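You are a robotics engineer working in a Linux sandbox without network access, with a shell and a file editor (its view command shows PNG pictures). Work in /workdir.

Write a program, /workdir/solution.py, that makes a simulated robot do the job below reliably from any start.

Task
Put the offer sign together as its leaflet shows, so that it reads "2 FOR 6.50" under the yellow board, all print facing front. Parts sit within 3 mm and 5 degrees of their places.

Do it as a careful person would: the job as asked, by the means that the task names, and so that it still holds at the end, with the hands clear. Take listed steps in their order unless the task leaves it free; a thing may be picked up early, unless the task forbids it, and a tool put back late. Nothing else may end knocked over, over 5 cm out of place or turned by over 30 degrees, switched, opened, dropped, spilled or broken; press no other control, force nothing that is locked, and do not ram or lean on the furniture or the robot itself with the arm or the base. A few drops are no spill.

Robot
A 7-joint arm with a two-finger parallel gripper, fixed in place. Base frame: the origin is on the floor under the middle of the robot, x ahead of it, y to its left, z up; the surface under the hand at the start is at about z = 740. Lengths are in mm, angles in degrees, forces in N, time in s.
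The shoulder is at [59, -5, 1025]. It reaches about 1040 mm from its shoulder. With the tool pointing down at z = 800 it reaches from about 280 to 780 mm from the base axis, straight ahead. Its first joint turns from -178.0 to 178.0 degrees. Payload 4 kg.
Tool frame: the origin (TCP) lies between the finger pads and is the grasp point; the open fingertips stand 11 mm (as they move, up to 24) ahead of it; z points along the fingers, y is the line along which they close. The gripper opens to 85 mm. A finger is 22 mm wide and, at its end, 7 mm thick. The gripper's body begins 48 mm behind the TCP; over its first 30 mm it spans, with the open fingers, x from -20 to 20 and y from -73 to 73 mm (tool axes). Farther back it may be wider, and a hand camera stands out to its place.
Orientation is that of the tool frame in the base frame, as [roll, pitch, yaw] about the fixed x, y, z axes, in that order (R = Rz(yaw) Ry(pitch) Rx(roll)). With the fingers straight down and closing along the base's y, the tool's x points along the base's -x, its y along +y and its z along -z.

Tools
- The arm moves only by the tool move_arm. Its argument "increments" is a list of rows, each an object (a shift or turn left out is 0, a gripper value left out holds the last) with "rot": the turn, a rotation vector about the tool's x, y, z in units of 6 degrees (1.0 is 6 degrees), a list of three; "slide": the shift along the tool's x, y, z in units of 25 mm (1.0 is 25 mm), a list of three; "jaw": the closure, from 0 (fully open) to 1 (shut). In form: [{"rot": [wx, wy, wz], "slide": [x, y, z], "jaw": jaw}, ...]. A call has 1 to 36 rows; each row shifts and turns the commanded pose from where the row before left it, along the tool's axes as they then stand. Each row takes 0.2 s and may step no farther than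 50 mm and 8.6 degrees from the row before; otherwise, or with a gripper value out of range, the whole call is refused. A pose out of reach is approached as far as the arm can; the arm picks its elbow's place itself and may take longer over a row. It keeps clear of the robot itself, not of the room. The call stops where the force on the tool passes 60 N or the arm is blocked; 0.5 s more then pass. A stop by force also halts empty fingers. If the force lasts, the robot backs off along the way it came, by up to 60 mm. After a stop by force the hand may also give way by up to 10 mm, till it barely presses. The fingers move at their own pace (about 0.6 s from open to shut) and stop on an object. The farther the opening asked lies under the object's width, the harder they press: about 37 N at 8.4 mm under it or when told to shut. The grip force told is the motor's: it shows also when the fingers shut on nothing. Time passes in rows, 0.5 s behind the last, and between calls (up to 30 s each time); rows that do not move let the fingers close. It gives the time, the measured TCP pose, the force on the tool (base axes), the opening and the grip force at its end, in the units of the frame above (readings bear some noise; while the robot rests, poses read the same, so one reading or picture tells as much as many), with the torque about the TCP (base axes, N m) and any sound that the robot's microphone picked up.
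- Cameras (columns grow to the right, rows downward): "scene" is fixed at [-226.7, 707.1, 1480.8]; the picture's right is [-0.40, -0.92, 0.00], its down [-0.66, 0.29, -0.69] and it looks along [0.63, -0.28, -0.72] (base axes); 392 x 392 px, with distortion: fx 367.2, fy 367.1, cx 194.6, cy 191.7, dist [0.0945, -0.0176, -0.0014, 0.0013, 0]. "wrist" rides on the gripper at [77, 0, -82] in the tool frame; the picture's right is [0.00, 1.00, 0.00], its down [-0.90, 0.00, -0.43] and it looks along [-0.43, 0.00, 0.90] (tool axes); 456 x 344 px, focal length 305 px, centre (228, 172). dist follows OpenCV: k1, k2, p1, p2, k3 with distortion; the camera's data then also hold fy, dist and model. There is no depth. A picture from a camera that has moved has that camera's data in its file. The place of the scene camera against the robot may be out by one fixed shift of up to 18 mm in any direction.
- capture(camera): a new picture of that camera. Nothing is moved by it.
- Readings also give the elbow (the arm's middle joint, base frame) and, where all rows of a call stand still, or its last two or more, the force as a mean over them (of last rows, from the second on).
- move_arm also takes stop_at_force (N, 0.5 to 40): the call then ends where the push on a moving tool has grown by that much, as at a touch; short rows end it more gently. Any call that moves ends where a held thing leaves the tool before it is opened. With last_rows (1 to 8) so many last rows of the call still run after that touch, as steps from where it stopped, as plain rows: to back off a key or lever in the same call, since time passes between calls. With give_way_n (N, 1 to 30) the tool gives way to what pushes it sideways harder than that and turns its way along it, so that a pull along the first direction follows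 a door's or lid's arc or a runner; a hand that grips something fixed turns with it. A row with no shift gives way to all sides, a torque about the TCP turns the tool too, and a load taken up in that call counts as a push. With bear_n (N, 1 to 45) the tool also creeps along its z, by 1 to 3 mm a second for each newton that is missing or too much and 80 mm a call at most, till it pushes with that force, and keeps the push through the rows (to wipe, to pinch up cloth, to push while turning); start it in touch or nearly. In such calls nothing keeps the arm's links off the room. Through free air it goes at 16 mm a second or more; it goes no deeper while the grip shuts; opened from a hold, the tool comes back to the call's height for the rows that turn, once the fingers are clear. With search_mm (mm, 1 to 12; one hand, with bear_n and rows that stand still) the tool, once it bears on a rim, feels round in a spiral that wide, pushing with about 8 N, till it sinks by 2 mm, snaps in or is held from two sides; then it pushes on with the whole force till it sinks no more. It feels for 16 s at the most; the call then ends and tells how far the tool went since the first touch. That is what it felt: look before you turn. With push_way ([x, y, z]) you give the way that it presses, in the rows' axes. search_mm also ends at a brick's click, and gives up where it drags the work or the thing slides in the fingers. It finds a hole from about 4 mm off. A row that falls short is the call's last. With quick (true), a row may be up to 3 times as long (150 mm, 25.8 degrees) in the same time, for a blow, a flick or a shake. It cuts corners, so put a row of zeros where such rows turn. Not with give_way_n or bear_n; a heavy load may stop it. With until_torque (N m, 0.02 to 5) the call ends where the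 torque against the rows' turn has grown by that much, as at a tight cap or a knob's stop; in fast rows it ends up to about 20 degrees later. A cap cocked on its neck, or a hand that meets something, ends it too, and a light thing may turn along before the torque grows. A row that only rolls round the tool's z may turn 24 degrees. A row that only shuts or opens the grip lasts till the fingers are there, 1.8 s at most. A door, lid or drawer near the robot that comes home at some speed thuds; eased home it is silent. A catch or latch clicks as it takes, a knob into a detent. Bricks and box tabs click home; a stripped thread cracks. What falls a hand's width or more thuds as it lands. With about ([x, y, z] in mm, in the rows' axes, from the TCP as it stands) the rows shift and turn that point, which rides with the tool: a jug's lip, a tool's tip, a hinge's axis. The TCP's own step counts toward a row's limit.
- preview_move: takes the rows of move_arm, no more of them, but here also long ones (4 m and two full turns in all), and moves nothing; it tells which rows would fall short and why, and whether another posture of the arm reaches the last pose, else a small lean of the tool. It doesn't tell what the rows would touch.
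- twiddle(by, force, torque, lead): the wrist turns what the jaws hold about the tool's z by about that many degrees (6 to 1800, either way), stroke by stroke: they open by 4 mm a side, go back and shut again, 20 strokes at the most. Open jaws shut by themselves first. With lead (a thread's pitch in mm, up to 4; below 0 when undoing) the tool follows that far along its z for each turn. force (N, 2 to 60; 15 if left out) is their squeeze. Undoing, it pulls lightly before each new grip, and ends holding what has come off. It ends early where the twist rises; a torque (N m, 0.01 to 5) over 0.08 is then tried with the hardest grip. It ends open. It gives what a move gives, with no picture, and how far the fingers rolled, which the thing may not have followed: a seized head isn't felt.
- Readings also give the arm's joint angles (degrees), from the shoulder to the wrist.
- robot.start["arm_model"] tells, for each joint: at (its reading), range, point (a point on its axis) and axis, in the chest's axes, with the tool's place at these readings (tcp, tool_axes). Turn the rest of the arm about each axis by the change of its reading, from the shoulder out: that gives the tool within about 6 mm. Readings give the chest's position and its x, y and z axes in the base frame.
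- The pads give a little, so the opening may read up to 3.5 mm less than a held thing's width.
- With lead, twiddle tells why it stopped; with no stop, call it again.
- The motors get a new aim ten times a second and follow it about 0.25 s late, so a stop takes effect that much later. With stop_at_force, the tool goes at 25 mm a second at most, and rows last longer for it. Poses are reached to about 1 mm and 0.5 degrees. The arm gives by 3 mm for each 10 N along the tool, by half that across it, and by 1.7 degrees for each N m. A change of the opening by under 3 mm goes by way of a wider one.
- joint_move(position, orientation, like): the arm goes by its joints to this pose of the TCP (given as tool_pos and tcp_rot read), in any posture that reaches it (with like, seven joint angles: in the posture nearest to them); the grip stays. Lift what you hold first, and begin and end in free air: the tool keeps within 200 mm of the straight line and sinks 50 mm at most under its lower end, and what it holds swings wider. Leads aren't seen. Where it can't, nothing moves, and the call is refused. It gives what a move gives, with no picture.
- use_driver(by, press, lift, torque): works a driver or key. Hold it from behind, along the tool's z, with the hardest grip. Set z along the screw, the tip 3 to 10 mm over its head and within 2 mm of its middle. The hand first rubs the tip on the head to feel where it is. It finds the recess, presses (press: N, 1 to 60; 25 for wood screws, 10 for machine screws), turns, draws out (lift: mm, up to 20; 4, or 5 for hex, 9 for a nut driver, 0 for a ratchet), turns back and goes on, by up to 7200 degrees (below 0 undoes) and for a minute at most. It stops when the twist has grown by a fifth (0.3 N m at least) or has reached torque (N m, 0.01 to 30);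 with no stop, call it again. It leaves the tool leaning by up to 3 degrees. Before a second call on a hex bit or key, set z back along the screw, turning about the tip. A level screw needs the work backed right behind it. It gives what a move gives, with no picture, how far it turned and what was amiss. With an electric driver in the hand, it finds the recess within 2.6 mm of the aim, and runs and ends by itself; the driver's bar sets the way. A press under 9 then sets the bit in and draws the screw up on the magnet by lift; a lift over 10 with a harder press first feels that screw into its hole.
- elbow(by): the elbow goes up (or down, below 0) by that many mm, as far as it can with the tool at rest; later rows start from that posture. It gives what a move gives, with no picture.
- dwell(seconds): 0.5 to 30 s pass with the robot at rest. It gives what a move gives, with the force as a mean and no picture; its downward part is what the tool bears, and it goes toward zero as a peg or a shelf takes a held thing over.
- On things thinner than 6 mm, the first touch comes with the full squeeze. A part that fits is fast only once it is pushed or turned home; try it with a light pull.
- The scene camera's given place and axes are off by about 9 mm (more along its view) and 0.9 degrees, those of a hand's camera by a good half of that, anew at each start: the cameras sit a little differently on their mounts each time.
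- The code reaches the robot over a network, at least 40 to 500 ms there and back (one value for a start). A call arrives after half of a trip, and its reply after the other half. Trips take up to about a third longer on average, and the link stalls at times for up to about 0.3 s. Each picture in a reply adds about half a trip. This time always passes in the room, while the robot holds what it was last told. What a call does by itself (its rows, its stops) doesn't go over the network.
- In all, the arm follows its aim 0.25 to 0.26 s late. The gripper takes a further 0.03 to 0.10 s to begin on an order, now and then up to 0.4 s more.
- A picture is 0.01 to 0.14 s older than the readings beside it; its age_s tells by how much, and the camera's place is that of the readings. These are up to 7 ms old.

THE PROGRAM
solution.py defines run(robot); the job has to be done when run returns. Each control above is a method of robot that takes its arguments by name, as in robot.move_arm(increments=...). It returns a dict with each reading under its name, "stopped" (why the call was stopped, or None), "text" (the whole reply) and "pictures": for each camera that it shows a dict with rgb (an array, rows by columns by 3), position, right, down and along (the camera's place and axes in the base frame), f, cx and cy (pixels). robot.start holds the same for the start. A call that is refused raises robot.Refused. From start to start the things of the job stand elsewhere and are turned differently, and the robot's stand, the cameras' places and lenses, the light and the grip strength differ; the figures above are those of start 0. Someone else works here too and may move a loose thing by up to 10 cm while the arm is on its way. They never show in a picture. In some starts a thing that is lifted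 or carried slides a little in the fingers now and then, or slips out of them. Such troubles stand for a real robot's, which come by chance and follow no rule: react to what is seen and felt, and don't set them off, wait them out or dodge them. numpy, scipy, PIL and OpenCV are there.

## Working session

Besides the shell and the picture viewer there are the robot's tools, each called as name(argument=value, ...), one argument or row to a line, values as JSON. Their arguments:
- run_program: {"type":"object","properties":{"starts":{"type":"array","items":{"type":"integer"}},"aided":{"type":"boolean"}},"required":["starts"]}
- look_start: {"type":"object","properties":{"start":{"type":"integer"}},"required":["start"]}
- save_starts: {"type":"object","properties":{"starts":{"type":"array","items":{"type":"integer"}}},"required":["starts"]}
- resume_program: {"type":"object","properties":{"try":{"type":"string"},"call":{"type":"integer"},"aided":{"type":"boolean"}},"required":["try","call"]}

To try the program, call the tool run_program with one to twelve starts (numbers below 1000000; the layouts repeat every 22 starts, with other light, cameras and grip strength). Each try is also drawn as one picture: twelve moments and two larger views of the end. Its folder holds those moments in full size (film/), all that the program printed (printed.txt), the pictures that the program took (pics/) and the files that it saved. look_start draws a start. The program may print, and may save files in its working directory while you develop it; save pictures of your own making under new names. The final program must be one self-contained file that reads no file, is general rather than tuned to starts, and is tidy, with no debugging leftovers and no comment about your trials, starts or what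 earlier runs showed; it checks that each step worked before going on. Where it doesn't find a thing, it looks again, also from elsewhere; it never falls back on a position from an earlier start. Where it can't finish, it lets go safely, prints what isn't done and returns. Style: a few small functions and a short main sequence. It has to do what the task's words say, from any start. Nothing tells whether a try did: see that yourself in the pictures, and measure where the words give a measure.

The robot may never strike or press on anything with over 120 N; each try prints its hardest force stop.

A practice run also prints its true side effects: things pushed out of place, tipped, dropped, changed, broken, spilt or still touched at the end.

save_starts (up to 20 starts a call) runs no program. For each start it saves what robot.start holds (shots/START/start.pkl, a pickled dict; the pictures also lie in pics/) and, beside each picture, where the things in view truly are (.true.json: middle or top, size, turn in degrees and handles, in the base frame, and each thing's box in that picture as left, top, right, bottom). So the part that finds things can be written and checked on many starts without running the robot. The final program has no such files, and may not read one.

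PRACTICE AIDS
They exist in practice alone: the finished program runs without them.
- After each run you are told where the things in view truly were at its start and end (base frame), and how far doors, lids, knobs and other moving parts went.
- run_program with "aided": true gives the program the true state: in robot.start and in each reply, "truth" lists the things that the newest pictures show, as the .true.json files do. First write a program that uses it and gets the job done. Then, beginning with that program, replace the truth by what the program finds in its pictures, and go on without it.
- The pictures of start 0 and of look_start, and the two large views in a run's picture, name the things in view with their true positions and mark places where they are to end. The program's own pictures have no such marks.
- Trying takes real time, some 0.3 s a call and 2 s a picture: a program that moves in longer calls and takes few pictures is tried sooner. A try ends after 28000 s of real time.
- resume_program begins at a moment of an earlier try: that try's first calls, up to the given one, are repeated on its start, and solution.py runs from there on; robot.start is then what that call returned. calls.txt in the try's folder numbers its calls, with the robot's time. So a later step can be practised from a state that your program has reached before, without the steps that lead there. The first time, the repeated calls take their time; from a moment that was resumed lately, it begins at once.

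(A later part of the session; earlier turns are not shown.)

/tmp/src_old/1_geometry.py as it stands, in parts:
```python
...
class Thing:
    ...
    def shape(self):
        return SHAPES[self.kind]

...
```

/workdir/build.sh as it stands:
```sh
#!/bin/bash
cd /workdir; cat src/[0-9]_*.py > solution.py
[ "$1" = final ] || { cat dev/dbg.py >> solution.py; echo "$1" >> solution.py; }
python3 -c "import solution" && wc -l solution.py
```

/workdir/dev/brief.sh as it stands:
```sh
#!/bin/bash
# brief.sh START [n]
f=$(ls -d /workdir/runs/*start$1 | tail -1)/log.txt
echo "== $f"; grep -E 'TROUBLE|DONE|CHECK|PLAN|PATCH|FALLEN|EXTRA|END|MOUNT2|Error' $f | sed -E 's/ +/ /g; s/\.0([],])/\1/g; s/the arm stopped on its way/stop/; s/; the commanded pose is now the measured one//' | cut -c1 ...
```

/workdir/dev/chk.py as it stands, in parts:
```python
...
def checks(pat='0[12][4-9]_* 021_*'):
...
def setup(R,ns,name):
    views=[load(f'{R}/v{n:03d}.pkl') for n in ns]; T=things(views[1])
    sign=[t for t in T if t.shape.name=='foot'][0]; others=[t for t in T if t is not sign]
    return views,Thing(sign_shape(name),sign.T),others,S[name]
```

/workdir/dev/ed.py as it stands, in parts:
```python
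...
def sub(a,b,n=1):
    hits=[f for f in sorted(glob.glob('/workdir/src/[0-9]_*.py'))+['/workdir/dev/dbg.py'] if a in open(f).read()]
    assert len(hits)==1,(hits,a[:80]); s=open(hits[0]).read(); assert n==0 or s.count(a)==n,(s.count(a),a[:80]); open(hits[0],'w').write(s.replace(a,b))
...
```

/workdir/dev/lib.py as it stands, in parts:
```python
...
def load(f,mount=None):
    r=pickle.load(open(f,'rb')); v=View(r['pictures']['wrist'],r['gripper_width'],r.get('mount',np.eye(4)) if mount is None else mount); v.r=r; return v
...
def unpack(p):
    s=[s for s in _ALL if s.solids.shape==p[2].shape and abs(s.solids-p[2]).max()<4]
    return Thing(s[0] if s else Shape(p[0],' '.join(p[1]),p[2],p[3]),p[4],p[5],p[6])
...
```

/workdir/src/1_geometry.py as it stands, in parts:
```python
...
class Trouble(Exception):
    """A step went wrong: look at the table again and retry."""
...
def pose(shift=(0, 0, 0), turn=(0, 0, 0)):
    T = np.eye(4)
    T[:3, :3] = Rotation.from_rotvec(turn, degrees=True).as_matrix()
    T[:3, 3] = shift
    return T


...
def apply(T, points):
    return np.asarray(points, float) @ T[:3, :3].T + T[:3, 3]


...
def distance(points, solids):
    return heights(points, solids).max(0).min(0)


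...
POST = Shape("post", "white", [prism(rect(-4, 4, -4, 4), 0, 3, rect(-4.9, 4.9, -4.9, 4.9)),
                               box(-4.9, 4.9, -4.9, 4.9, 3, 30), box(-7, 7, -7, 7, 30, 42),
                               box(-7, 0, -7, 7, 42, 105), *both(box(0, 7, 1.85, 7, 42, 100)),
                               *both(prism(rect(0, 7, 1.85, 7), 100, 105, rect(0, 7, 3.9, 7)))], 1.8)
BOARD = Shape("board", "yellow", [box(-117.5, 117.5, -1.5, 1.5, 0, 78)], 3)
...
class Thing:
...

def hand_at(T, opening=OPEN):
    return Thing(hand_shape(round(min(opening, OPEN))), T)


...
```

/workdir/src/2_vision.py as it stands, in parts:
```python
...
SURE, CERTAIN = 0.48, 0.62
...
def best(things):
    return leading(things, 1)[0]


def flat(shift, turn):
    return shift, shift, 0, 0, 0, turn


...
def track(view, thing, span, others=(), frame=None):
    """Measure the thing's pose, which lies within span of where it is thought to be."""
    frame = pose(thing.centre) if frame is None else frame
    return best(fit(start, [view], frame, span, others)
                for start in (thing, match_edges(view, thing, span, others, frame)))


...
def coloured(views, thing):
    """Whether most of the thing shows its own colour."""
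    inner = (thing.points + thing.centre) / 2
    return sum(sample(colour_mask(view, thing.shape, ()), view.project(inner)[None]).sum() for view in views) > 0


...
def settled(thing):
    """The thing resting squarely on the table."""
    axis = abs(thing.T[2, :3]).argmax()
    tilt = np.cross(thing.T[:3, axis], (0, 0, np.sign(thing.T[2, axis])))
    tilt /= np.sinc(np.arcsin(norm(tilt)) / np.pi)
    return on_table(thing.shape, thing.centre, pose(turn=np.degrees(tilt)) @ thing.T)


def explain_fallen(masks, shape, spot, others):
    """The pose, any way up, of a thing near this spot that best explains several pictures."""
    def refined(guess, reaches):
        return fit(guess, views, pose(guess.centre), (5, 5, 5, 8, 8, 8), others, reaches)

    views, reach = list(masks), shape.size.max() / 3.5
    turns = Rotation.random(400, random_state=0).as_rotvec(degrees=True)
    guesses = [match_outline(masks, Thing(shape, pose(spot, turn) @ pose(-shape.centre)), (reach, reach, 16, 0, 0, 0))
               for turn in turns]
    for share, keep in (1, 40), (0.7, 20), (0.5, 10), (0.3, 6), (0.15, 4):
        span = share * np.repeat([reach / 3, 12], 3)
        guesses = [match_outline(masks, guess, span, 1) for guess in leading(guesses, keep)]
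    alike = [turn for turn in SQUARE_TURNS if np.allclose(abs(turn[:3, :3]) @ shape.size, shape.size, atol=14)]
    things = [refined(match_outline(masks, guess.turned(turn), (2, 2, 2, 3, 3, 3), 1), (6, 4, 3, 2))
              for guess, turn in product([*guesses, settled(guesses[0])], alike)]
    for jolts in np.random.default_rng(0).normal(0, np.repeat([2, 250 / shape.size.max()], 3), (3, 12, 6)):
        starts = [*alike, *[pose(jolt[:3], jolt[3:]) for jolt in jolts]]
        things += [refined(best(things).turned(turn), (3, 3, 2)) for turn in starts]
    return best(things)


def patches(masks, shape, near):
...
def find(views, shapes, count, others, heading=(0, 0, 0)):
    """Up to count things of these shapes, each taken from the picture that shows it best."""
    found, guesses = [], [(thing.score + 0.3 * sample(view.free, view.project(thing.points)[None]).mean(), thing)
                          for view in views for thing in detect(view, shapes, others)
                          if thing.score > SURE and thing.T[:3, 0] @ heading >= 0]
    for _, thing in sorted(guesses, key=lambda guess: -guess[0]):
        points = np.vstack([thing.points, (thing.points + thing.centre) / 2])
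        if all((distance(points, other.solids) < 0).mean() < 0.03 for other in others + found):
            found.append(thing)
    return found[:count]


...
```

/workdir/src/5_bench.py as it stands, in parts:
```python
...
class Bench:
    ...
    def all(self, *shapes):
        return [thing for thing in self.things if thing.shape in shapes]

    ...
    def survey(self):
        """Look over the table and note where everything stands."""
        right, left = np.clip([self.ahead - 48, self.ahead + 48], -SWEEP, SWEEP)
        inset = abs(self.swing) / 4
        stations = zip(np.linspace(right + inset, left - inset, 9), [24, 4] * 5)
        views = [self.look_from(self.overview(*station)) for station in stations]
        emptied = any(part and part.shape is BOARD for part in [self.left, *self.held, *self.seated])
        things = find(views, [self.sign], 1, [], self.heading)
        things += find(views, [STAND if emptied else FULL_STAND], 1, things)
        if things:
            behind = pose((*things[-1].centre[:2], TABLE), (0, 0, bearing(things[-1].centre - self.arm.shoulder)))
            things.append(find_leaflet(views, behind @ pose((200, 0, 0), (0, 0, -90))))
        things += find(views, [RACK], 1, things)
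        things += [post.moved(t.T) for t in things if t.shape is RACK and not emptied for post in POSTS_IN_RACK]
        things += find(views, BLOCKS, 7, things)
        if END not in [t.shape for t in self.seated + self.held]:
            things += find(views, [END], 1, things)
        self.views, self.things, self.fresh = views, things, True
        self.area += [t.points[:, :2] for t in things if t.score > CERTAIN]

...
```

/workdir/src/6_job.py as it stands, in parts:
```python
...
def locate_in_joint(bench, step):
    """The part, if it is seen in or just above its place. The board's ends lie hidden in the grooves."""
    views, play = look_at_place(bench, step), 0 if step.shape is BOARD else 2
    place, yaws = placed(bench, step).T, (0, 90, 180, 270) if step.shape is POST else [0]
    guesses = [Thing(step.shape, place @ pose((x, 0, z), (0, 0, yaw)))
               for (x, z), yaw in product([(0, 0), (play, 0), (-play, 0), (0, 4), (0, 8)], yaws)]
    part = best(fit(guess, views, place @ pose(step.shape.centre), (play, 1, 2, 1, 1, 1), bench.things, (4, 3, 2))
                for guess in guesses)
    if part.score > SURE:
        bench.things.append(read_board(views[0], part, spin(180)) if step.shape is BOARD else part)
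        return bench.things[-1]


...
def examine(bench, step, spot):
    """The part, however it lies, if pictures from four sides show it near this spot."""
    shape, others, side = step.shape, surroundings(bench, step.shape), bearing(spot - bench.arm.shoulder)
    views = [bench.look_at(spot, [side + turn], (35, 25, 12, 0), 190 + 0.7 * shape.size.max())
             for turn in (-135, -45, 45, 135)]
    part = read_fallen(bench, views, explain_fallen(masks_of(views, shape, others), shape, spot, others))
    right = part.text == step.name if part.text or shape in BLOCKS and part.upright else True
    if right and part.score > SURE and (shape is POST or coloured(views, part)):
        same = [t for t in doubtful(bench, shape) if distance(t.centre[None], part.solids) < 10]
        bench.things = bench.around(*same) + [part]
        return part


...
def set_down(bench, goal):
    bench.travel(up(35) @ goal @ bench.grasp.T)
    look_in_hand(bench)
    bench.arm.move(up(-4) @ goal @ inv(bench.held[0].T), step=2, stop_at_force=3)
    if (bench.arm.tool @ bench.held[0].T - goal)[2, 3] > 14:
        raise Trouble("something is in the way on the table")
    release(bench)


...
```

```bash
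cd /workdir && cat > dev/c7.py <<'E'
exec(open('/workdir/dev/lib.py').read())
rows=[]
for f in sorted(glob.glob('/workdir/runs/0[12]*/fallen*.pkl')):
    R=os.path.dirname(f)
    try: ns,p,spot,o=pickle.load(open(f,'rb'))
    except Exception as e: continue
    t=unpack(p)
    if t.score<.48: continue
    pts=np.vstack([t.points,(t.points+t.centre)/2])
    ov=sum((distance(pts,apply(x[4],x[2]))<0).mean() for x in o)
    rows.append((ov,R[-12:],ns[-1],t.shape.name,round(t.score,2),round(t.height,1)))
rows.sort(reverse=True)
for r in rows[:14]: print('%.2f'%r[0],*r[1:])
print(len(rows))
print(sorted((r[4],r[3],r[1]) for r in rows)[:16])
E
python3 dev/c7.py; df -h /workdir | tail -1; dev/brief.sh 256 200 | tail -14;  dev/brief.sh 259 200 | tail -32; dev/brief.sh 258 200 | tail -42
```

```text
0.63 024_start237 75 end piece 0.62 0.6
0.62 026_start258 214 board 0.72 0.2
0.31 026_start261 148 post 0.5 32.2
0.18 026_start259 193 board 0.76 18.9
0.13 026_start264 160 board 0.85 6.7
0.10 026_start261 210 post 0.5 28.7
0.07 024_start234 73 block 0.74 13.1
0.03 026_start255 138 post 0.8 0.1
0.02 026_start273 61 block 0.72 17.3
0.02 026_start259 166 post 0.51 0.0
0.01 019_start208 149 board 0.84 30.2
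0.01 026_start254 132 board 0.72 0.1
0.01 026_start255 180 board 0.83 30.2
0.00 019_start210 164 board 0.8 16.2
115
[(np.float64(0.49), 'post', '019_start208'), (np.float64(0.5), 'post', '026_start261'), (np.float64(0.5), 'post', '026_start261'), (np.float64(0.51), 'post', '026_start259'), (np.float64(0.53), 'block', '026_start257'), (np.float64(0.54), 'post', '019_start210'), (np.float64(0.57), 'block', '026_start257'), (np.float64(0.59), 'block', '025_start246'), (np.float64(0.6), 'end piece', '019_start208'), (np.float64(0.6), 'post', '018_start203'), (np.float64(0.62), 'block', '018_start201'), (np.float64(0.62), 'block', '018_start201'), (np.float64(0.62), 'block', '024_start237'), (np.float64(0.62), 'end piece', '019_start207'), (np.float64(0.62), 'end piece', '019_start208'), (np.float64(0.62), 'end piece', '024_start237')]
/dev/vda        252G  6.9G   75G   9% /
 CHECK left post 0.70 [-0. -0.5 0.2] [-0.3 -0. 0.9]
DONE left post
 PLAN post [520.2 479.9 746. ] [ -0.4 -0.1 -111.8] w14 c1.0 -> insert joint 180
 CHECK right post 0.76 [-0.9 0.3 0.3] [ 0.3 -0. -0.4]
DONE right post
 PLAN board [380.6 683.8 746. ] [ -0.5 0.3 -56.4] w3 c1.2 -> insert joint 0
TROUBLE stop (INJECTED the held thing left the tool) call 490
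TROUBLE no foot is in sight call 512
TROUBLE no foot is in sight call 532
TROUBLE no foot is in sight call 552
TROUBLE no foot is in sight call 572
TROUBLE no foot is in sight call 592
TROUBLE no foot is in sight call 592
END cpu 365 pics 178 calls 593 rss 408
 PATCHES near [420. 386. 880.] [[445, 406, 863], [430, 386, 759], [640, 226, 759], [570, 181, 775], [190, 336, 871]]
 FALLEN post 0.36 pics [131, 132, 133, 134] [433.61 402.48 798.26] up [-0. -0.02 1. ]
 FALLEN post 0.40 pics [135, 136, 137, 138] [393.68 391.76 781.88] up [-0.24 0.97 0.02]
 FALLEN post 0.32 pics [139, 140, 141, 142] [645.59 238.43 737.76] up [ 0.25 0.53 -0.81]
TROUBLE the part "right post" is not to be found call 529
 CHECK right post absent
 PATCHES near [420. 386. 880.] [[445, 406, 863], [430, 386, 759], [395, 421, 743], [640, 226, 759], [565, 186, 783]]
 FALLEN post 0.34 pics [155, 156, 157, 158] [441.31 394.57 794.26] up [ 0.02 0.02 -1. ]
 FALLEN post 0.33 pics [159, 160, 161, 162] [391.73 407.97 743.92] up [-0.04 -0.99 0.14]
 FALLEN post 0.51 pics [163, 164, 165, 166] [433.65 477.14 747.21] up [ 1. 0.01 -0. ]
 PLAN post [431.5 424.7 747.3] [-70.8 -68.7 -71.3] w14 c2.1 -> set_aside [300.4 348.8 747. ] [ 90.7 -52.4 90.7]
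 FALLEN post 0.78 pics [169, 170, 171, 172] [327.46 302.8 747.54] up [ 1. -0.01 -0. ]
 PLAN post [301.1 348.2 747.6] [ 90.6 -53.1 91.4] w14 c3.0 -> insert joint 180
 CHECK right post 0.68 [ 0.3 -0. 0.1] [-0.1 0. -0.6]
DONE right post
 PLAN board [369.6 617.4 746. ] [ 0.4 -0.2 -46.2] w3 c1.0 -> insert joint 0
TROUBLE stop (INJECTED the held thing left the tool) call 649
 CHECK board absent
 PATCHES near [321. 561. 945.] [[356, 561, 743]]
 FALLEN board 0.76 pics [190, 191, 192, 193] [341.3 581.74 763.56] up [ 0. -1. -0.07]
 PLAN board [372.1 605.5 766.2] [ 86.7 -42.4 -40. ] w78 c2.4 -> set_aside [517.1 448.8 771.5] [88.5 19.5 19.5]
TROUBLE something is in the way on the table call 696
 PLAN board [ 117.6 649.8 1155.2] [88.3 48.9 80.9] w78 c0.0 -> set_aside [516.6 448.6 771.5] [88.5 19.3 19.3]
TROUBLE something is in the way on the table call 718
 PLAN board [ 132.6 648.4 1155.5] [88.7 48.1 79.8] w78 c0.0 -> set_aside [515.1 447.3 771.5] [88.5 19.1 19.1]
TROUBLE something is in the way on the table call 740
 PLAN board [ 151.3 645.8 1154.5] [88.6 46.2 78.4] w78 c0.0 -> set_aside [515.2 447.2 771.5] [88.5 19. 19. ]
TROUBLE something is in the way on the table call 762
 PLAN board [ 167.2 644.1 1154.9] [89.3 45.2 77.7] w78 c0.0 -> set_aside [515.4 447.2 771.5] [88.6 18.9 18.9]
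TROUBLE something is in the way on the table call 784
TROUBLE something is in the way on the table call 784
END cpu 486 pics 236 calls 790 rss 409
 FALLEN post 0.78 pics [104, 105, 106, 107] [ 325.44 -527.2 747.59] up [-1. -0.02 0. ]
 PLAN post [ 289.3 -565.3 747.5] [-37.3 83.8 35.3] w10 c3.2 -> set_aside [ 205.3 -450.4 747. ] [-127.3 0. 127.3]
 FALLEN post 0.77 pics [110, 111, 112, 113] [ 153.8 -449.69 747.62] up [-1. -0.02 -0. ]
 PLAN post [ 206.3 -449.6 747.8] [-127.1 -1. 126.6] w14 c3.0 -> insert joint 0
 CHECK left post 0.71 [0.1 0. 0.6] [-0.1 -0. 0.8]
DONE left post
 PLAN post [ 192.8 -718.1 746. ] [ 0.1 -0.3 107.5] w14 c1.1 -> insert joint 180
 CHECK right post 0.83 [-0.6 -0.8 0.4] [-0. -0.1 -0. ]
DONE right post
 PLAN board [ 345.9 -594.3 746. ] [ -0.9 1.7 -121.1] w3 c1.0 -> insert joint 0
TROUBLE stop (INJECTED the held thing left the tool) call 425
 CHECK board absent
 PATCHES near [ 278. -423. 937.] [[253, -403, 751]]
 FALLEN board 0.78 pics [136, 137, 138, 139] [ 258.58 -395.08 742.93] up [0. 1. 0.01]
 PLAN board [ 284.8 -423.9 742.4] [ 39.3 -101.8 -103.2] w78 c3.3 -> set_aside [ 174.8 -748.1 771.5] [ 18.2 -117.8 -117.8]
TROUBLE the fingers missed the board call 466
 CHECK board absent
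 PATCHES near [ 278. -423. 937.] [[253, -398, 759]]
 FALLEN board 0.82 pics [152, 153, 154, 155] [ 253.54 -390.31 742.81] up [-0. -1. -0.01]
 PLAN board [ 279.9 -419. 742.3] [ 39.6 -101.6 -103. ] w78 c3.3 -> set_aside [ 174. -736. 771.5] [ 63.1 -78.2 -78.2]
TROUBLE the fingers missed the board call 508
 CHECK board absent
 PATCHES near [ 278. -423. 937.] [[253, -398, 775]]
 FALLEN board 0.79 pics [168, 169, 170, 171] [ 249.68 -386.84 742.77] up [ 0. -1. 0.02]
 PLAN board [ 276.1 -415.5 742. ] [ 39.5 -101.3 -103.3] w78 c3.5 -> set_aside [ 174.3 -736.1 771.5] [ 63.1 -78.1 -78.1]
TROUBLE the fingers missed the board call 550
 CHECK board absent
 PATCHES near [ 278. -423. 937.] [[253, -393, 767]]
 FALLEN board 0.78 pics [184, 185, 186, 187] [ 246.95 -384.55 742.91] up [0. 1. 0.01]
 PLAN board [ 273.4 -413.2 742.5] [ 39.7 -101.7 -102.8] w78 c3.1 -> set_aside [ 174.6 -735.5 771.5] [ 63. -78.3 -78.3]
TROUBLE stop (stopped in row 28: the held thing left the tool) call 593
 CHECK board absent
 PATCHES near [ 138. -726. 806.] [[148, -686, 743]]
 FALLEN board 0.78 pics [200, 201, 202, 203] [ 144.25 -728.21 772.75] up [-0. -1. 0.01]
 PLAN board [ 181.9 -738.3 772.4] [ 61.2 -79.7 -80.4] w3 c8.3 -> insert joint 0
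 CHECK board absent
 CHECK board absent
 PATCHES near [ 260. -507. 861.] [[170, -652, 775]]
 FALLEN board 0.72 pics [211, 212, 213, 214] [ 245.42 -520.45 748.36] up [0.01 0.99 0.16]
TROUBLE no stand is in sight call 669
TROUBLE no stand is in sight call 669
END cpu 400 pics 214 calls 670 rss 406
```

```bash
cd /workdir && grep -n "w3 c8.3" runs/026_start258/log.txt; awk '/w3 c8.3/{f=1} f' runs/026_start258/log.txt | cut -c1-210 | head -40; ls runs/026_start256 | head -8; grep -n "pic 13[0-9]" runs/026_start256/log.txt
```

```text
549:  PLAN board [ 181.9 -738.3  772.4] [ 61.2 -79.7 -80.4] w3 c8.3 -> insert joint 0
  PLAN board [ 181.9 -738.3  772.4] [ 61.2 -79.7 -80.4] w3 c8.3 -> insert joint 0
  [pic 204 call 630 t=1686] q [-115.   77.  -13.   44.  -52.   68.   23.]
    track board 0.82 [ 0.4 -0.   1.9] [-0. -0. -0.]
  move True {'stop_at_force': 4} err [-0.5 -0.8 -0.6] [ 0.   0.1 -0.2] F [0.7, 1.2, 0.2] Tq [0.03, -0.03, -0.03] w 28.7  call 631
  move True {'stop_at_force': 15} err [ 0.8 -0.   0.2] [0.1 0.  0.1] F [0.1, 0.1, -0.2] Tq [0.0, 0.0, 0.07] w 2.7  call 633
  PICKED board grasp [42.2  0.  71.6] [179.4   0.   14.1] skew [ 0.  -5.9  1.6] [-30.   0.   0.] w 2.7 15.8
  [pic 205 call 635 t=1698] q [-63.  33.  24.  75.  -6.  69. -53.]
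    track foot 0.69 [-0.3 -0.2 -0. ] [0.  0.  0.3]
    shift [-0.08  0.15  0.  ] slack 0.0
  move True {'step': 3, 'stop_at_force': 2.5} err [-0.2 -0.6  0.3] [0.1 0.1 0.1] F [-0.3, -0.4, -0.2] Tq [0.01, 0.01, 0.01] w 2.7  call 637
  move False {'step': 1.2, 'stop_at_force': 2.5} err [ 1.3  0.3 -2. ] [ 0.1 -0.1  0.2] F [-2.3, -1.4, -0.7] Tq [-0.04, 0.06, -0.05] w 2.7 stopped in row 19: touch call 638
  [pic 206 call 641 t=1714] q [-63.  33.  24.  75.  -5.  69. -54.]
    track foot 0.71 [-0.3  0.4 -0. ] [ 0.   0.  -0.2]
    shift [-0.07  0.1   0.  ] slack 0.0
  move True {'step': 3, 'stop_at_force': 2.5} err [0.3 0.6 0.3] [ 0.2 -0.3  0.3] F [-0.2, 0.1, 0.1] Tq [-0.05, -0.01, 0.0] w 2.7  call 643
  move True {'step': 1.2, 'stop_at_force': 2.5} err [-0.   0.3  0.5] [ 0.  -0.4 -0. ] F [-0.1, 0.6, 1.0] Tq [0.13, -0.14, 0.02] w 2.7  call 644
  move True {'step': 4, 'stop_at_force': 10} err [-0.1 -0.3 -0.8] [-0.2 -0.2 -0.1] F [-0.7, -0.4, 1.0] Tq [0.06, -0.1, -0.01] w 2.7  call 645
  move False {'step': 1.2, 'stop_at_force': 8} err [  2.   -0.9 -14.4] [-0.2 -0.  -0.1] F [-0.7, 0.4, 0.9] Tq [0.03, 0.01, -0.03] w 2.7 stopped in row 7: touch call 646
  move False {'step': 0.8, 'stop_at_force': 12} err [  3.    0.2 -13.9] [ 0.2  0.3 -0. ] F [-0.9, 0.6, 0.3] Tq [0.0, 0.02, 0.03] w 2.7 stopped in row 29: touch call 647
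  move False {'step': 0.8, 'stop_at_force': 12} err [  2.1  -0.2 -14.3] [ 0.1  0.2 -0. ] F [-0.6, -0.3, 1.5] Tq [-0.04, 0.04, -0.04] w 2.7 stopped in row 32: touch call 648
  SEAT [0.  0.3 8.3] [ 0.1 -0.2  0.1]
  [pic 207 call 653 t=1751] q [ -53.   28.   41.   76.  -14.   84. -106.]
  elbow [ -60.   26.   29.   76.   -8.   83. -111.] 
  [pic 208 call 656 t=1756] q [-63.  31.   8.  58.   0.  86. -38.]
    track foot 0.69 [ 1.3 -0.3  0. ] [ 0.   0.  -0.1]
  CHECK board absent
  [pic 209 call 658 t=1760] q [ -61.   26.   28.   76.   -8.   83. -110.]
  elbow [ -61.   26.   28.   76.   -8.   83. -110.] 
  [pic 210 call 661 t=1765] q [-62.  31.  10.  58.  -0.  86. -38.]
    track foot 0.70 [-0.2 -0.1 -0. ] [ 0.  0. -0.]
  CHECK board absent
  PATCHES near [ 260. -507.  861.] [[170.0, -652.0, 775.0]]
  [pic 211 call 663 t=1769] q [-84.  51.  25.  36. -14.  94. -86.]
  [pic 212 call 665 t=1773] q [-74.  54.  15.  20.  -5.  99. -28.]
  [pic 213 call 667 t=1777] q [-68.  55.   1.  28.   0.  87.  52.]
  [pic 214 call 669 t=1781] q [-90.  36. -24.  68.  12.  83. 152.]
  FALLEN board 0.72 pics [211, 212, 213, 214] [ 245.42 -520.45  748.36] up [0.01 0.99 0.16]
    read_board board 0.72 [ 220.  -491.5  754.4] [-42.6 112.1 -96.1]
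TROUBLE no stand is in sight call 669
TROUBLE no stand is in sight call 669
calls.txt
fallen044.pkl
fallen050.pkl
fallen056.pkl
fallen111.pkl
fallen115.pkl
fallen119.pkl
film
454:  [pic 130 call 478 t=1433] q [ 79.  56. -14.  38.   8.  90. 129.]
455:  [pic 131 call 480 t=1438] q [78. 56.  1. 32. -6. 87. 49.]
460:  [pic 132 call 482 t=1442] q [ 64.  58.  -9.  20.   4.  96. 133.]
465:  [pic 133 call 485 t=1450] q [57. 71. -7. 17. -7. 86. 65.]
474:  [pic 134 call 496 t=1479] q [34. 24. 14. 63. -8. 70.  5.]
475:  [pic 135 call 498 t=1482] q [39. 24. 10. 63. -4. 90.  4.]
476:  [pic 136 call 500 t=1485] q [45. 24.  9. 63. -5. 70.  4.]
477:  [pic 137 call 502 t=1489] q [51. 24.  6. 63. -3. 89.  3.]
478:  [pic 138 call 504 t=1492] q [56. 24.  3. 63. -2. 70.  2.]
479:  [pic 139 call 506 t=1495] q [62. 23.  2. 63. -1. 89.  1.]
```

```bash
cd /workdir && cat dev/chk.py; cat dev/ed.py; cat dev/show.py; python3 dev/show.py 1 3 256:136,137,138,139,140,141
```

```text
exec(open('/workdir/dev/lib.py').read())
import re
STEPS=list(leaflet_steps()); S={s.name:s for s in STEPS}
@lru_cache(None)
def sign_shape(name):
    k=[s.name for s in STEPS].index(name); return joined(PLATE,TOWER_ON_FOOT,*[Thing(s.shape,s.place) for s in STEPS[:k]])
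def checks(pat='0[12][4-9]_* 021_*'):
    for R in sorted(sum([glob.glob('/workdir/runs/'+p) for p in pat.split()],[])):
        if not os.path.exists(R+'/log.txt'): continue
        pics=[]; seat=None
        for l in open(R+'/log.txt'):
            m=re.match(r'  \[pic (\d+)',l)
            if m: pics.append(int(m[1]))
            if 'PICKED' in l: seat=None
            if 'SEAT' in l: seat=np.array(re.findall(r'-?\d+\.\d*',l)[:3],float)
            m=re.match(r'  CHECK (.*?) (absent|\d\.\d\d.*)$',l)
            if m and m[1] in S: yield R,pics[-2:],m[1],m[2],seat
def setup(R,ns,name):
    views=[load(f'{R}/v{n:03d}.pkl') for n in ns]; T=things(views[1])
    sign=[t for t in T if t.shape.name=='foot'][0]; others=[t for t in T if t is not sign]
    return views,Thing(sign_shape(name),sign.T),others,S[name]
import glob
def sub(a,b,n=1):
    hits=[f for f in sorted(glob.glob('/workdir/src/[0-9]_*.py'))+['/workdir/dev/dbg.py'] if a in open(f).read()]
    assert len(hits)==1,(hits,a[:80]); s=open(hits[0]).read(); assert n==0 or s.count(a)==n,(s.count(a),a[:80]); open(hits[0],'w').write(s.replace(a,b))
def span(a,z,b):
    hits=[f for f in sorted(glob.glob('/workdir/src/[0-9]_*.py')) if a in open(f).read()]
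    assert len(hits)==1,(hits,a); s=open(hits[0]).read(); i=s.index(a); j=s.index(z,i+1) if z else len(s); open(hits[0],'w').write(s[:i]+b+s[j:])
# usage: show.py scale cols run:pic[,pic..] ...   (scale>2 crops about last fit; pic with 'r' = raw)
exec(open('/workdir/dev/lib.py').read())
sc=float(sys.argv[1]); L=[]
for a in sys.argv[3:]:
    R,ks=a.split(':'); R=sorted(glob.glob('/workdir/runs/*'+(R if '_' in R else 'start'+R)))[-1]
    F=pickle.load(open(R+'/fits.pkl','rb'))
    for k in ks.split(','):
        n=int(k.strip('rt')); v=load(R+'/v%03d.pkl'%n); T=[unpack(p) for m,tag,p in F if m==n and not tag.startswith('read')]
        if 't' in k: T=things(v)+things(v,'held')
        im=draw(v,[] if 'r' in k else T,sc,text=sc<=2)
        if sc>2: im=crop(im,v.project(min(T,key=lambda t:t.shape.size.max()).centre),sc,440,440)
        cv2.putText(im,R.split('start')[-1]+':%d'%n,(3,14),0,.5,(255,255,0)); L.append(im)
sheet(L,int(sys.argv[2]))
```

View /workdir/pics/a.png

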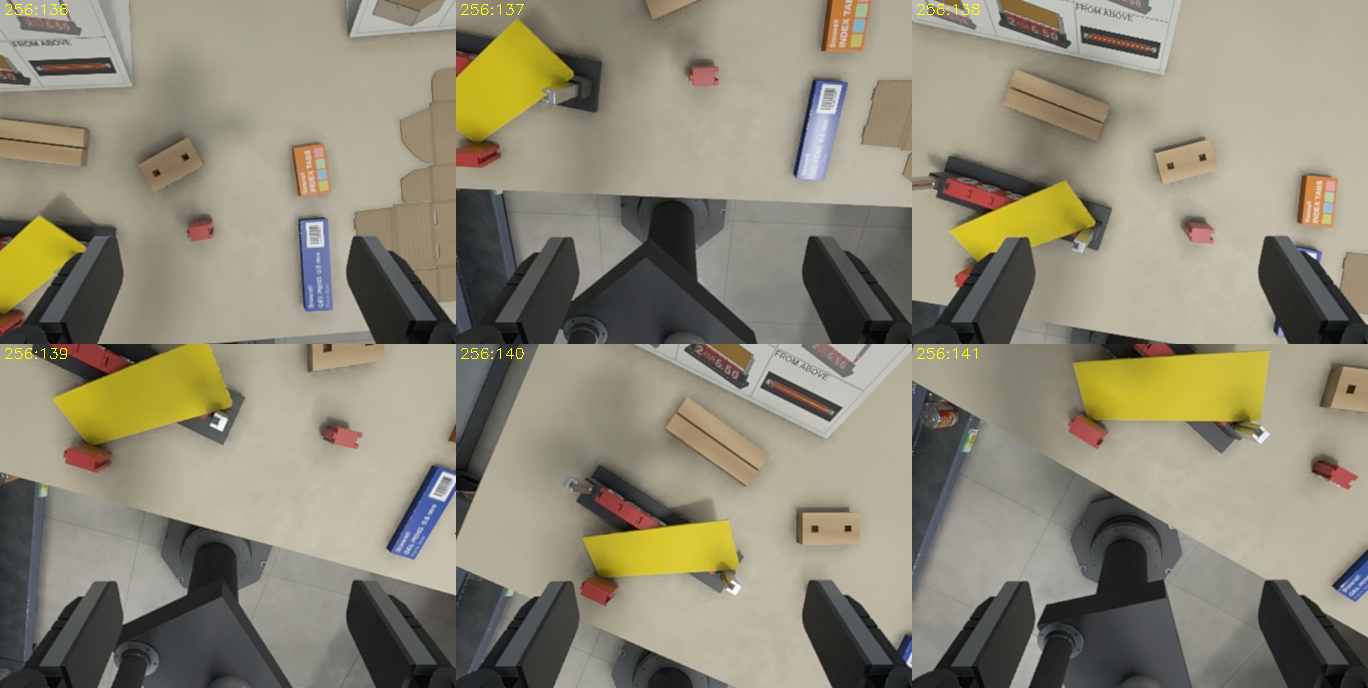

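```bash
cd /workdir && cat > /tmp/e.py <<'E'
exec(open('dev/ed.py').read())
sub('''def hand_at(T''','''def overlap(thing, others):
    """The share of the thing that would lie inside the others."""
    points = np.vstack([thing.points, (thing.points + thing.centre) / 2])
    return sum((distance(points, other.solids) < 0).mean() for other in others)


def hand_at(T''')
sub('''        points = np.vstack([thing.points, (thing.points + thing.centre) / 2])
        if all((distance(points, other.solids) < 0).mean() < 0.03 for other in others + found):
''','''        if overlap(thing, others + found) < 0.03:
''')
sub('''    if right and part.score > SURE and (shape is POST or coloured(views, part)):''',
'''    if right and part.score > SURE and overlap(part, others) < 0.25 and (shape is POST or coloured(views, part)):''')
sub('''(3, 3, 2)) for turn in starts]
    return best(things)
''','''(3, 3, 2)) for turn in starts]
    thing = best(things)
    return replace(thing, T=settled(thing).T) if abs(settled(thing).solids - thing.solids).max() < 3 else thing
''')
sub('''        things = find(views, [self.sign], 1, [], self.heading)
''','''        things = find(views, [self.sign], 1, [], self.heading)
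        if not things and self.left and self.left.shape is BOARD:
            things = self.all(self.sign)  # A fallen board may cover the sign.
''')
sub('''    if (bench.arm.tool @ bench.held[0].T - goal)[2, 3] > 14:
        raise Trouble("something is in the way on the table")''','''    droop = 30 * (bench.held[0].shape is BOARD)
    if (bench.arm.tool @ bench.held[0].T - goal)[2, 3] > 14 + droop:
        raise Trouble("something is in the way on the table")''')
sub('''    guesses = [Thing(step.shape, place @ pose((x, 0, z), (0, 0, yaw)))
               for (x, z), yaw in product([(0, 0), (play, 0), (-play, 0), (0, 4), (0, 8)], yaws)]
''','''    shifts = [(play, 0, 0), (-play, 0, 0)] + [(0, 0, z) for z in range(0, step.depth - 12, 4)]
    guesses = [Thing(step.shape, place @ pose(shift, (0, 0, yaw))) for shift, yaw in product(shifts, yaws)]
''')
sub('''"""The part, if it is seen in or just above its place.''','''"""The part, if it is seen wholly or partly in its joint.''')
E
python3 /tmp/e.py && ./build.sh && cat > dev/c8.py <<'E'
exec(open('/workdir/dev/chk.py').read())
for i,(R,ns,name,res,seat) in enumerate(checks('026_*')):
    if i%2!=int(sys.argv[1]): continue
    views,sign,others,step=setup(R,ns,name)
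    part=Thing(step.shape,sign.T@step.place)
    sign=track(views[1],sign,flat(8,2),others+[part],part.T)
    class B: pass
    b=B(); b.things=others+[sign]; b.sign=sign.shape; b.the=lambda s:sign
    look_at_place=lambda b,s:views
    t0=time.time(); p=locate_in_joint(b,step)
    off=(inv(sign.T@step.place)@p.T@pose(step.shape.centre))[:3,3]-step.shape.centre if p else None
    if (res=='absent')!=(p is None) or p and norm(off)>2: print(R[-3:],ns,name,res,'->',p and '%.2f %s'%(p.score,off.round(1)),'%.1fs'%(time.time()-t0))
E
(python3 dev/c8.py 0 & python3 dev/c8.py 1; wait)
cat > /tmp/s.py <<'E'
exec(open('/workdir/dev/lib.py').read())
L=[]
for f in sorted(glob.glob('/workdir/runs/0[12]*/fallen*.pkl')):
    try: ns,p,spot,o=pickle.load(open(f,'rb'))
    except Exception as e: continue
    t=unpack(p)
    if t.score>.48: L.append((round(float(abs(settled(t).solids-t.solids).max()),1),t.shape.name[:2]))
print(sorted(L))
E
python3 /tmp/s.py
```

```text
1499 solution.py
[(0.4, 'bl'), (0.4, 'en'), (0.4, 'po'), (0.5, 'bl'), (0.5, 'bl'), (0.5, 'bl'), (0.5, 'bl'), (0.5, 'en'), (0.5, 'en'), (0.5, 'po'), (0.5, 'po'), (0.6, 'bl'), (0.6, 'bl'), (0.6, 'bl'), (0.6, 'bl'), (0.6, 'bl'), (0.6, 'bl'), (0.6, 'bl'), (0.6, 'po'), (0.7, 'bl'), (0.7, 'bl'), (0.7, 'bl'), (0.7, 'bl'), (0.7, 'bl'), (0.7, 'bl'), (0.7, 'bl'), (0.7, 'bl'), (0.7, 'bl'), (0.7, 'po'), (0.7, 'po'), (0.7, 'po'), (0.7, 'po'), (0.7, 'po'), (0.7, 'po'), (0.8, 'bl'), (0.8, 'bl'), (0.8, 'bl'), (0.8, 'bl'), (0.8, 'en'), (0.8, 'po'), (0.9, 'bl'), (0.9, 'bl'), (0.9, 'bl'), (0.9, 'bl'), (0.9, 'bl'), (0.9, 'bl'), (0.9, 'bl'), (0.9, 'bl'), (0.9, 'bl'), (0.9, 'en'), (0.9, 'po'), (0.9, 'po'), (0.9, 'po'), (0.9, 'po'), (0.9, 'po'), (1.0, 'bl'), (1.0, 'bl'), (1.0, 'bl'), (1.0, 'bl'), (1.0, 'bo'), (1.0, 'en'), (1.0, 'en'), (1.0, 'po'),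 (1.0, 'po'), (1.1, 'bl'), (1.1, 'bl'), (1.1, 'en'), (1.1, 'po'), (1.1, 'po'), (1.2, 'bl'), (1.2, 'bl'), (1.2, 'bl'), (1.2, 'bo'), (1.2, 'bo'), (1.2, 'bo'), (1.2, 'po'), (1.2, 'po'), (1.3, 'bl'), (1.4, 'po'), (1.7, 'po'), (1.7, 'po'), (1.8, 'bo'), (2.0, 'bo'), (2.1, 'bo'), (2.1, 'bo'), (4.6, 'en'), (6.8, 'bo'), (8.4, 'po'), (9.3, 'po'), (13.2, 'bl'), (13.6, 'bo'), (17.5, 'bl'), (17.7, 'bl'), (17.8, 'bl'), (17.9, 'bl'), (18.1, 'bl'), (19.4, 'bo'), (19.4, 'bo'), (19.4, 'bo'), (19.5, 'bo'), (19.7, 'bo'), (20.0, 'bo'), (25.2, 'bo'), (30.7, 'bo'), (31.4, 'bo'), (31.7, 'bo'), (31.7, 'bo'), (31.7, 'bo'), (32.4, 'bo'), (36.8, 'po'), (37.2, 'po'), (38.3, 'bl'), (38.8, 'po'), (50.1, 'bo'), (54.1, 'bo')]
```

```bash
cd /workdir && python3 dev/show.py 1.5 2 258:207r,208r
```

```text
(no output)
```

View /workdir/pics/a.png

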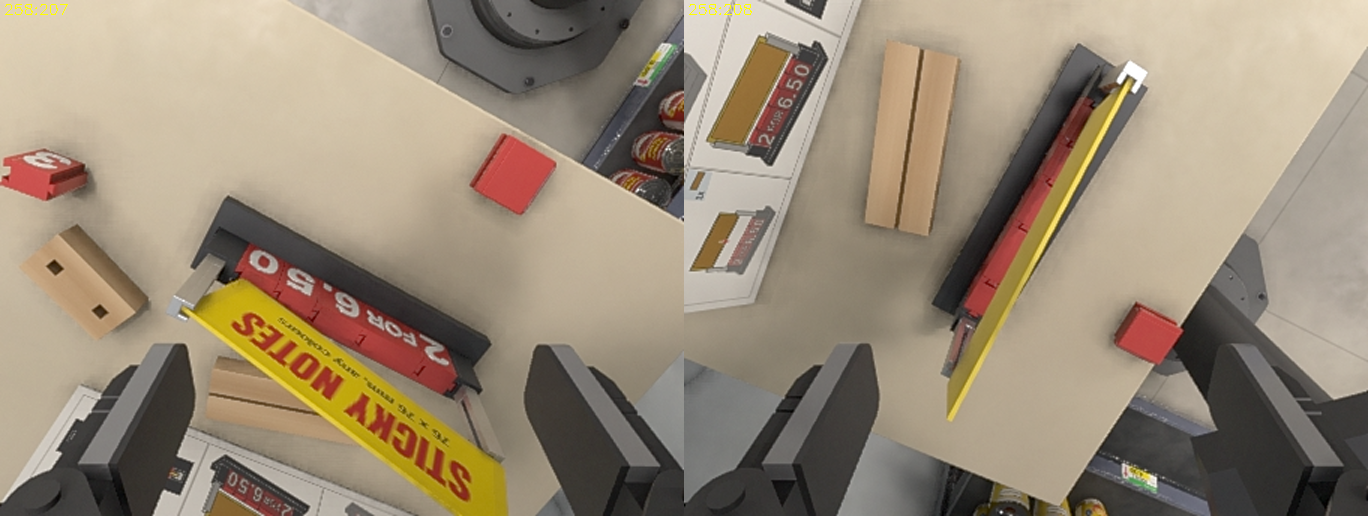

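```bash
cd /workdir && cat > /tmp/s.py <<'E'
import glob,re,numpy as np
n=0
for f in sorted(glob.glob('/workdir/runs/0[12]*/log.txt')):
    L=open(f).read().split('\n'); held=None
    for i,l in enumerate(L):
        if 'PICKED' in l: held=l.split('PICKED ')[1].split(' grasp')[0].split(' w ')[0]; n+=1
        if 'SEAT' in l or 'TROUBLE' in l or 'FALLEN' in l or 'DONE' in l: held=None
        if held and held!='board' and l.startswith('    track '+held) and '[pic' in L[i-1]:
            v=np.array(re.findall(r'-?\d+\.\d*',l.split(held,1)[1]),float)
            if len(v)==7 and (abs(v[1:4]).max()>2.5 or abs(v[5])>2.5): print(f[14:26],l.strip())
print(n)
for f in sorted(glob.glob('/workdir/runs/02*/log.txt')):
    s=open(f).read()
    if 'PICKED board' in s:
        t=s[s.index('PICKED board'):]
        print(f[14:26],t.split('\n')[0].split(' w ')[-1],'dabs',t.count('shift'),re.findall(r'SEAT (.*)',t)[:1],re.findall(r'CHECK board (.*)',t)[:1])
E
python3 /tmp/s.py | cut -c1-170
```

```text
013_start163 track 2 0.62 [ 1.5  0.1 -5.1] [-0.  -1.7  0. ]
014_start177 track 6. 0.70 [ 1.9 -0.3 -2.9] [-0.  -0.5 -0. ]
014_start179 track 6. 0.69 [-0.   0.3 -4. ] [-0.  -1.9 -0.1]
014_start179 track 5 0.67 [ 0.1 -0.5 -5. ] [-0.1 -1.3 -0. ]
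014_start179 track 0 0.78 [ 0.2 -0.5 -5.5] [ 0.  -0.5 -0. ]
014_start179 track end piece 0.60 [  0.   -0.1 -11.1] [-0.   0.7 -0. ]
014_start180 track post 0.75 [ -0.5  -0.3 -12.8] [ 0.1 -0.6 -0. ]
015_start182 track 2 0.63 [0.7 0.5 2. ] [ 0.  -5.2 -0. ]
015_start184 track 2 0.73 [ 0.7  0.1 -6.9] [-0.  -0.6  0.1]
018_start200 track block58 0.79 [-0.2 -4.2  0.3] [-0.2 -0.1 -0.9]
018_start200 track block58 0.83 [ 0.3 -6.7  0.3] [ 0.1 -0.   0.1]
019_start207 track end piece 0.52 [ 0.8  0.6 -3.5] [ 0.1 -1.1 -0. ]
019_start208 track post 0.68 [-11.6  -0.4   3.4] [-0.1  3.5  0.1]
019_start210 track post 0.70 [-4.   0.6 -4.6] [ 0.1 -2.5 -0.1]
019_start210 track post 0.67 [-1.5 -0.5 -3.6] [-0.1 -0.6  0. ]
021_start224 track 0 0.66 [ 4.1  0.  -3.1] [-0.1 -7.8  0. ]
021_start228 track end piece 0.57 [ 0.3  0.2 -5.7] [ 0.1 -1.7 -0.1]
021_start228 track post 0.72 [ 0.  -0.3 -3.3] [-0.1  1.2 -0.1]
024_start234 track post 0.62 [-12.1   0.1   6.7] [-0.1  3.8 -0. ]
024_start234 track post 0.75 [12.   0.7 -6. ] [-0.2 -2.4 -0.1]
024_start235 track 5 0.62 [-0.5  6.4  1.1] [ 7.  -0.  -0.3]
024_start237 track end piece 0.68 [ 0.6  0.2 -0.2] [-0.4  3.1 -0. ]
024_start237 track 3 0.73 [-0.1 -0.3 -0.5] [-0.   5.8  0. ]
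024_start238 track 5 0.58 [ 0.7  0.2 -3.7] [-0.  -0.  -0.1]
025_start244 track post 0.67 [-1.4 -0.2  3.5] [-0.  -0.6  0. ]
025_start244 track post 0.69 [ 0.8 -0.2 -3.6] [-0.   1.7  0.1]
025_start246 track 6. 0.67 [ 1.4  0.2 -5. ] [ 0.  -2.4 -0.1]
025_start246 track 5 0.67 [ 3.7 -0.7 -2.2] [-0.2 -2.   0. ]
025_start246 track post 0.68 [ 0.5  0.6 -2.9] [0.2 0.6 0. ]
025_start252 track 2 0.61 [ 0.6  0.1 -3.7] [ 0.1 -1.3 -0.1]
025_start252 track end piece 0.58 [-0.2 -1.  -2.6] [-0.5  0.3  0.1]
025_start252 track post 0.80 [ -2.1  -0.4 -21.9] [-0.1  1.7  0. ]
025_start253 track 0 0.63 [  4.3   0.  -21. ] [-0.  -0.1  0. ]
025_start253 track post 0.67 [ -0.9   0.5 -12.4] [ 0.1  1.  -0. ]
026_start255 track post 0.66 [ 4.   0.6 -0.6] [ 0.2 -1.1  0. ]
026_start256 track FOR 0.69 [ 0.9 -0.2 -5. ] [ 0.  -3.9 -0. ]
026_start256 track end piece 0.60 [ 0.5 -0.1 -4. ] [-0.2  0.1  0. ]
026_start257 track FOR 0.56 [ 0.1 -0.1 -5. ] [-0.1 -1.5  0.1]
026_start257 track 5 0.75 [-0.3  2.9  0.1] [ 3.  -0.   0.2]
026_start258 track 6. 0.69 [  1.8  -0.  -10.8] [ 0.1 -5.2 -0. ]
026_start258 track 0 0.71 [ 0.2 -0.4 -3.2] [ 0.1  0.1 -0.1]
026_start258 track post 0.73 [ 3.5 -0.   2.8] [ 0.1 -3.6  0. ]
026_start259 track post 0.70 [-3.8 -0.1 -4. ] [-0.1  1.1 -0. ]
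026_start261 track post 0.18 [-7.  -0.3  1.1] [-0.  -8.9  0.1]
026_start264 track post 0.76 [-9.3 -0.   1.3] [0.2 4.3 0. ]
026_start264 track post 0.75 [-4.5 -0.1 -2.5] [-0.1  1.5 -0. ]
684
021_start222 3.1 16.2 dabs 1 ['[ 0.7 -0.7 -0.1] [ 0.1 -0.   0. ]'] ['0.94 [-0.1 -1.2  0.4] [-0.5  0.2 -0.1]']
021_start224 2.8 34.6 dabs 1 ['[ 0.1  0.2 -0. ] [ 0.2  0.1 -0.1]'] ['0.86 [0.3 0.5 0.4] [ 0.6 -0.  -0.2]']
021_start226 3.1 31.3 dabs 1 ['[-0.1  0.5 -0.1] [ 0.2  0.1 -0.2]'] ['0.81 [-0.9  0.3  1.3] [-0.2  0.1 -0. ]']
021_start228 2.9 37.1 dabs 1 ['[-0.9  0.1  3. ] [0.3 0.1 0. ]'] ['0.79 [-0.7  0.2  0.4] [-0.2 -0.1  0.1]']
021_start229 2.5 27.0 dabs 1 ['[-0.5 -0.   0.1] [ 0.2 -0.   0.2]'] ['0.90 [ 0.8 -0.1  0.3] [0.2 0.1 0.1]']
024_start232 2.8 29.1 dabs 1 ['[-0.2  0.8  0. ] [ 0.  -0.   0.1]'] ['0.89 [0.2 0.4 0.7] [ 0.4 -0.  -0. ]']
024_start233 2.7 23.0 dabs 1 ['[-0.6 -0.2 -0. ] [-0.2  0.  -0. ]'] ['0.87 [0.2 0.1 1. ] [ 0.4 -0.  -0. ]']
024_start234 2.8 39.5 dabs 3 ['[ 0.1  0.4 -0.1] [ 0.   0.1 -0.1]'] ['0.67 [-1.2 -3.7 -2.3] [-0.2  0.2 -0.2]']
024_start235 3.7 20.3 dabs 1 ['[ 0.2  0.3 -0.1] [-0.  -0.  -0.1]'] ['0.90 [-0.6 -0.1  0.9] [-0.5  0.1 -0.1]']
024_start236 2.8 35.4 dabs 2 ['[0.4 1.  0.1] [-0.2  0.   0.2]'] ['0.63 [-2.5  4.  -3.2] [ 0.3 -0.2  0.2]']
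024_start237 2.9 32.9 dabs 7 ['[-0.1  0.5  0.1] [-0.3 -0.   0. ]'] ['0.49 [ 2.7  2.1 -1.1] [ 0.5 -1.4 -0.9]']
024_start238 2.8 28.3 dabs 1 ['[-0.6  0.2 -0.1] [-0.4 -0.  -0.1]'] ['0.85 [0.5 0.2 1. ] [ 0.3 -0.1 -0.2]']
024_start239 2.8 35.3 dabs 1 ['[-0.2 -0.1  0.2] [-0.1  0.  -0.2]'] ['0.86 [ 0.1 -0.1  1. ] [ 0.1  0.  -0.1]']
024_start240 2.7 18.7 dabs 1 ['[0.1 0.5 0.1] [-0.1 -0.  -0. ]'] ['0.85 [0.7 0.7 0.5] [ 0.4  0.1 -0. ]']
024_start241 2.8 30.6 dabs 6 ['[ 1.2 -0.2 -0.1] [-0.3 -0.   0.1]'] ['0.65 [ 2.7  3.2 -3.7] [0.3 0.1 0. ]']
025_start243 2.9 16.7 dabs 1 ['[-1.7  0.8 -0.2] [ 0.1 -0.  -0.1]'] ['0.87 [0.  0.3 0.6] [ 0.5  0.  -0.1]']
025_start244 2.9 30.6 dabs 1 ['[0.8 0.4 6.3] [-0.4  0.   0. ]'] ['0.92 [ 0.  -0.3  0.5] [-0.3 -0.1 -0.2]']
025_start245 2.8 30.3 dabs 1 ['[-0.7  0.4 -0.2] [ 0.1 -0.  -0.1]'] ['0.91 [-0.   0.7  0.8] [ 0.6 -0.1 -0.1]']
025_start246 3.0 28.5 dabs 1 ['[-0.   0.1 -0.2] [-0.2  0.  -0.1]'] ['0.89 [-0.   0.3  1.1] [0.2 0.  0.1]']
025_start248 2.7 20.5 dabs 1 ['[ 0.8 -0.3  0.1] [ 0.   0.  -0.1]'] ['0.86 [-0.  -0.4  0.5] [-0.4 -0.  -0. ]']
025_start249 2.7 20.0 dabs 1 ['[-0.4  0.6  0. ] [0.2 0.  0. ]'] ['0.82 [-0.   0.4  0.9] [ 0.5 -0.2  0.1]']
025_start250 2.8 27.0 dabs 1 ['[ 0.2 -0.4 -0.1] [-0.1  0.   0.1]'] ['0.71 [-0.   0.   1.6] [-0.3 -0.1  0.1]']
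025_start252 2.8 30.8 dabs 1 ['[ 0.1 -0.4  5.2] [-0.3  0.1  0.2]'] ['0.91 [ 0.  -0.1  1.3] [ 0.4 -0.1  0.3]']
025_start253 2.9 19.0 dabs 1 ['[-0.8 -0.2 -0. ] [ 0. -0.  0.]'] ['0.77 [ 0.  -1.3  1.7] [-0.   0.2 -0. ]']
026_start254 2.9 31.1 dabs 1 ['[ 0.5 -0.1  1.5] [-0.2 -0.2  0.1]'] ['absent']
026_start255 2.9 33.1 dabs 1 ['[130.6 230.8 -42.5] [68.7 69.5 69.9]'] ['absent']
026_start256 2.7 35.4 dabs 0 [] []
026_start257 2.6 22.8 dabs 1 ['[-203.4 -118.   -42.3] [66.4 73.4 73.7]'] ['absent']
026_start258 2.9 15.8 dabs 2 ['[0.  0.3 8.3] [ 0.1 -0.2  0.1]'] ['absent']
026_start259 2.5 28.7 dabs 0 ['[143.6 125.5 -40.6] [ 82.4 -42.5 -42.5]'] ['absent']
026_start264 3.0 30.4 dabs 1 ['[-0.8 -0.5  9.3] [-0.   0.1  0.1]'] ['absent']
026_start273 2.8 33.7 dabs 0 [] ['absent']
```

```bash
cd /workdir && for s in 244 252 245 264 258; do awk '/PICKED board/{f=1} f&&/\[pic/{print FILENAME,$2; f=0}' runs/02[56]_start$s/log.txt | tail -1; done > /tmp/l; cat /tmp/l; python3 dev/show.py 1 3 $(awk '{split($1,a,"start"); split(a[2],b,"/"); print b[1]":"$2"r"}' /tmp/l) 258:206r
```

```text
runs/025_start244/log.txt 79
runs/025_start252/log.txt 106
runs/025_start245/log.txt 98
runs/026_start264/log.txt 162
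runs/026_start258/log.txt 205
```

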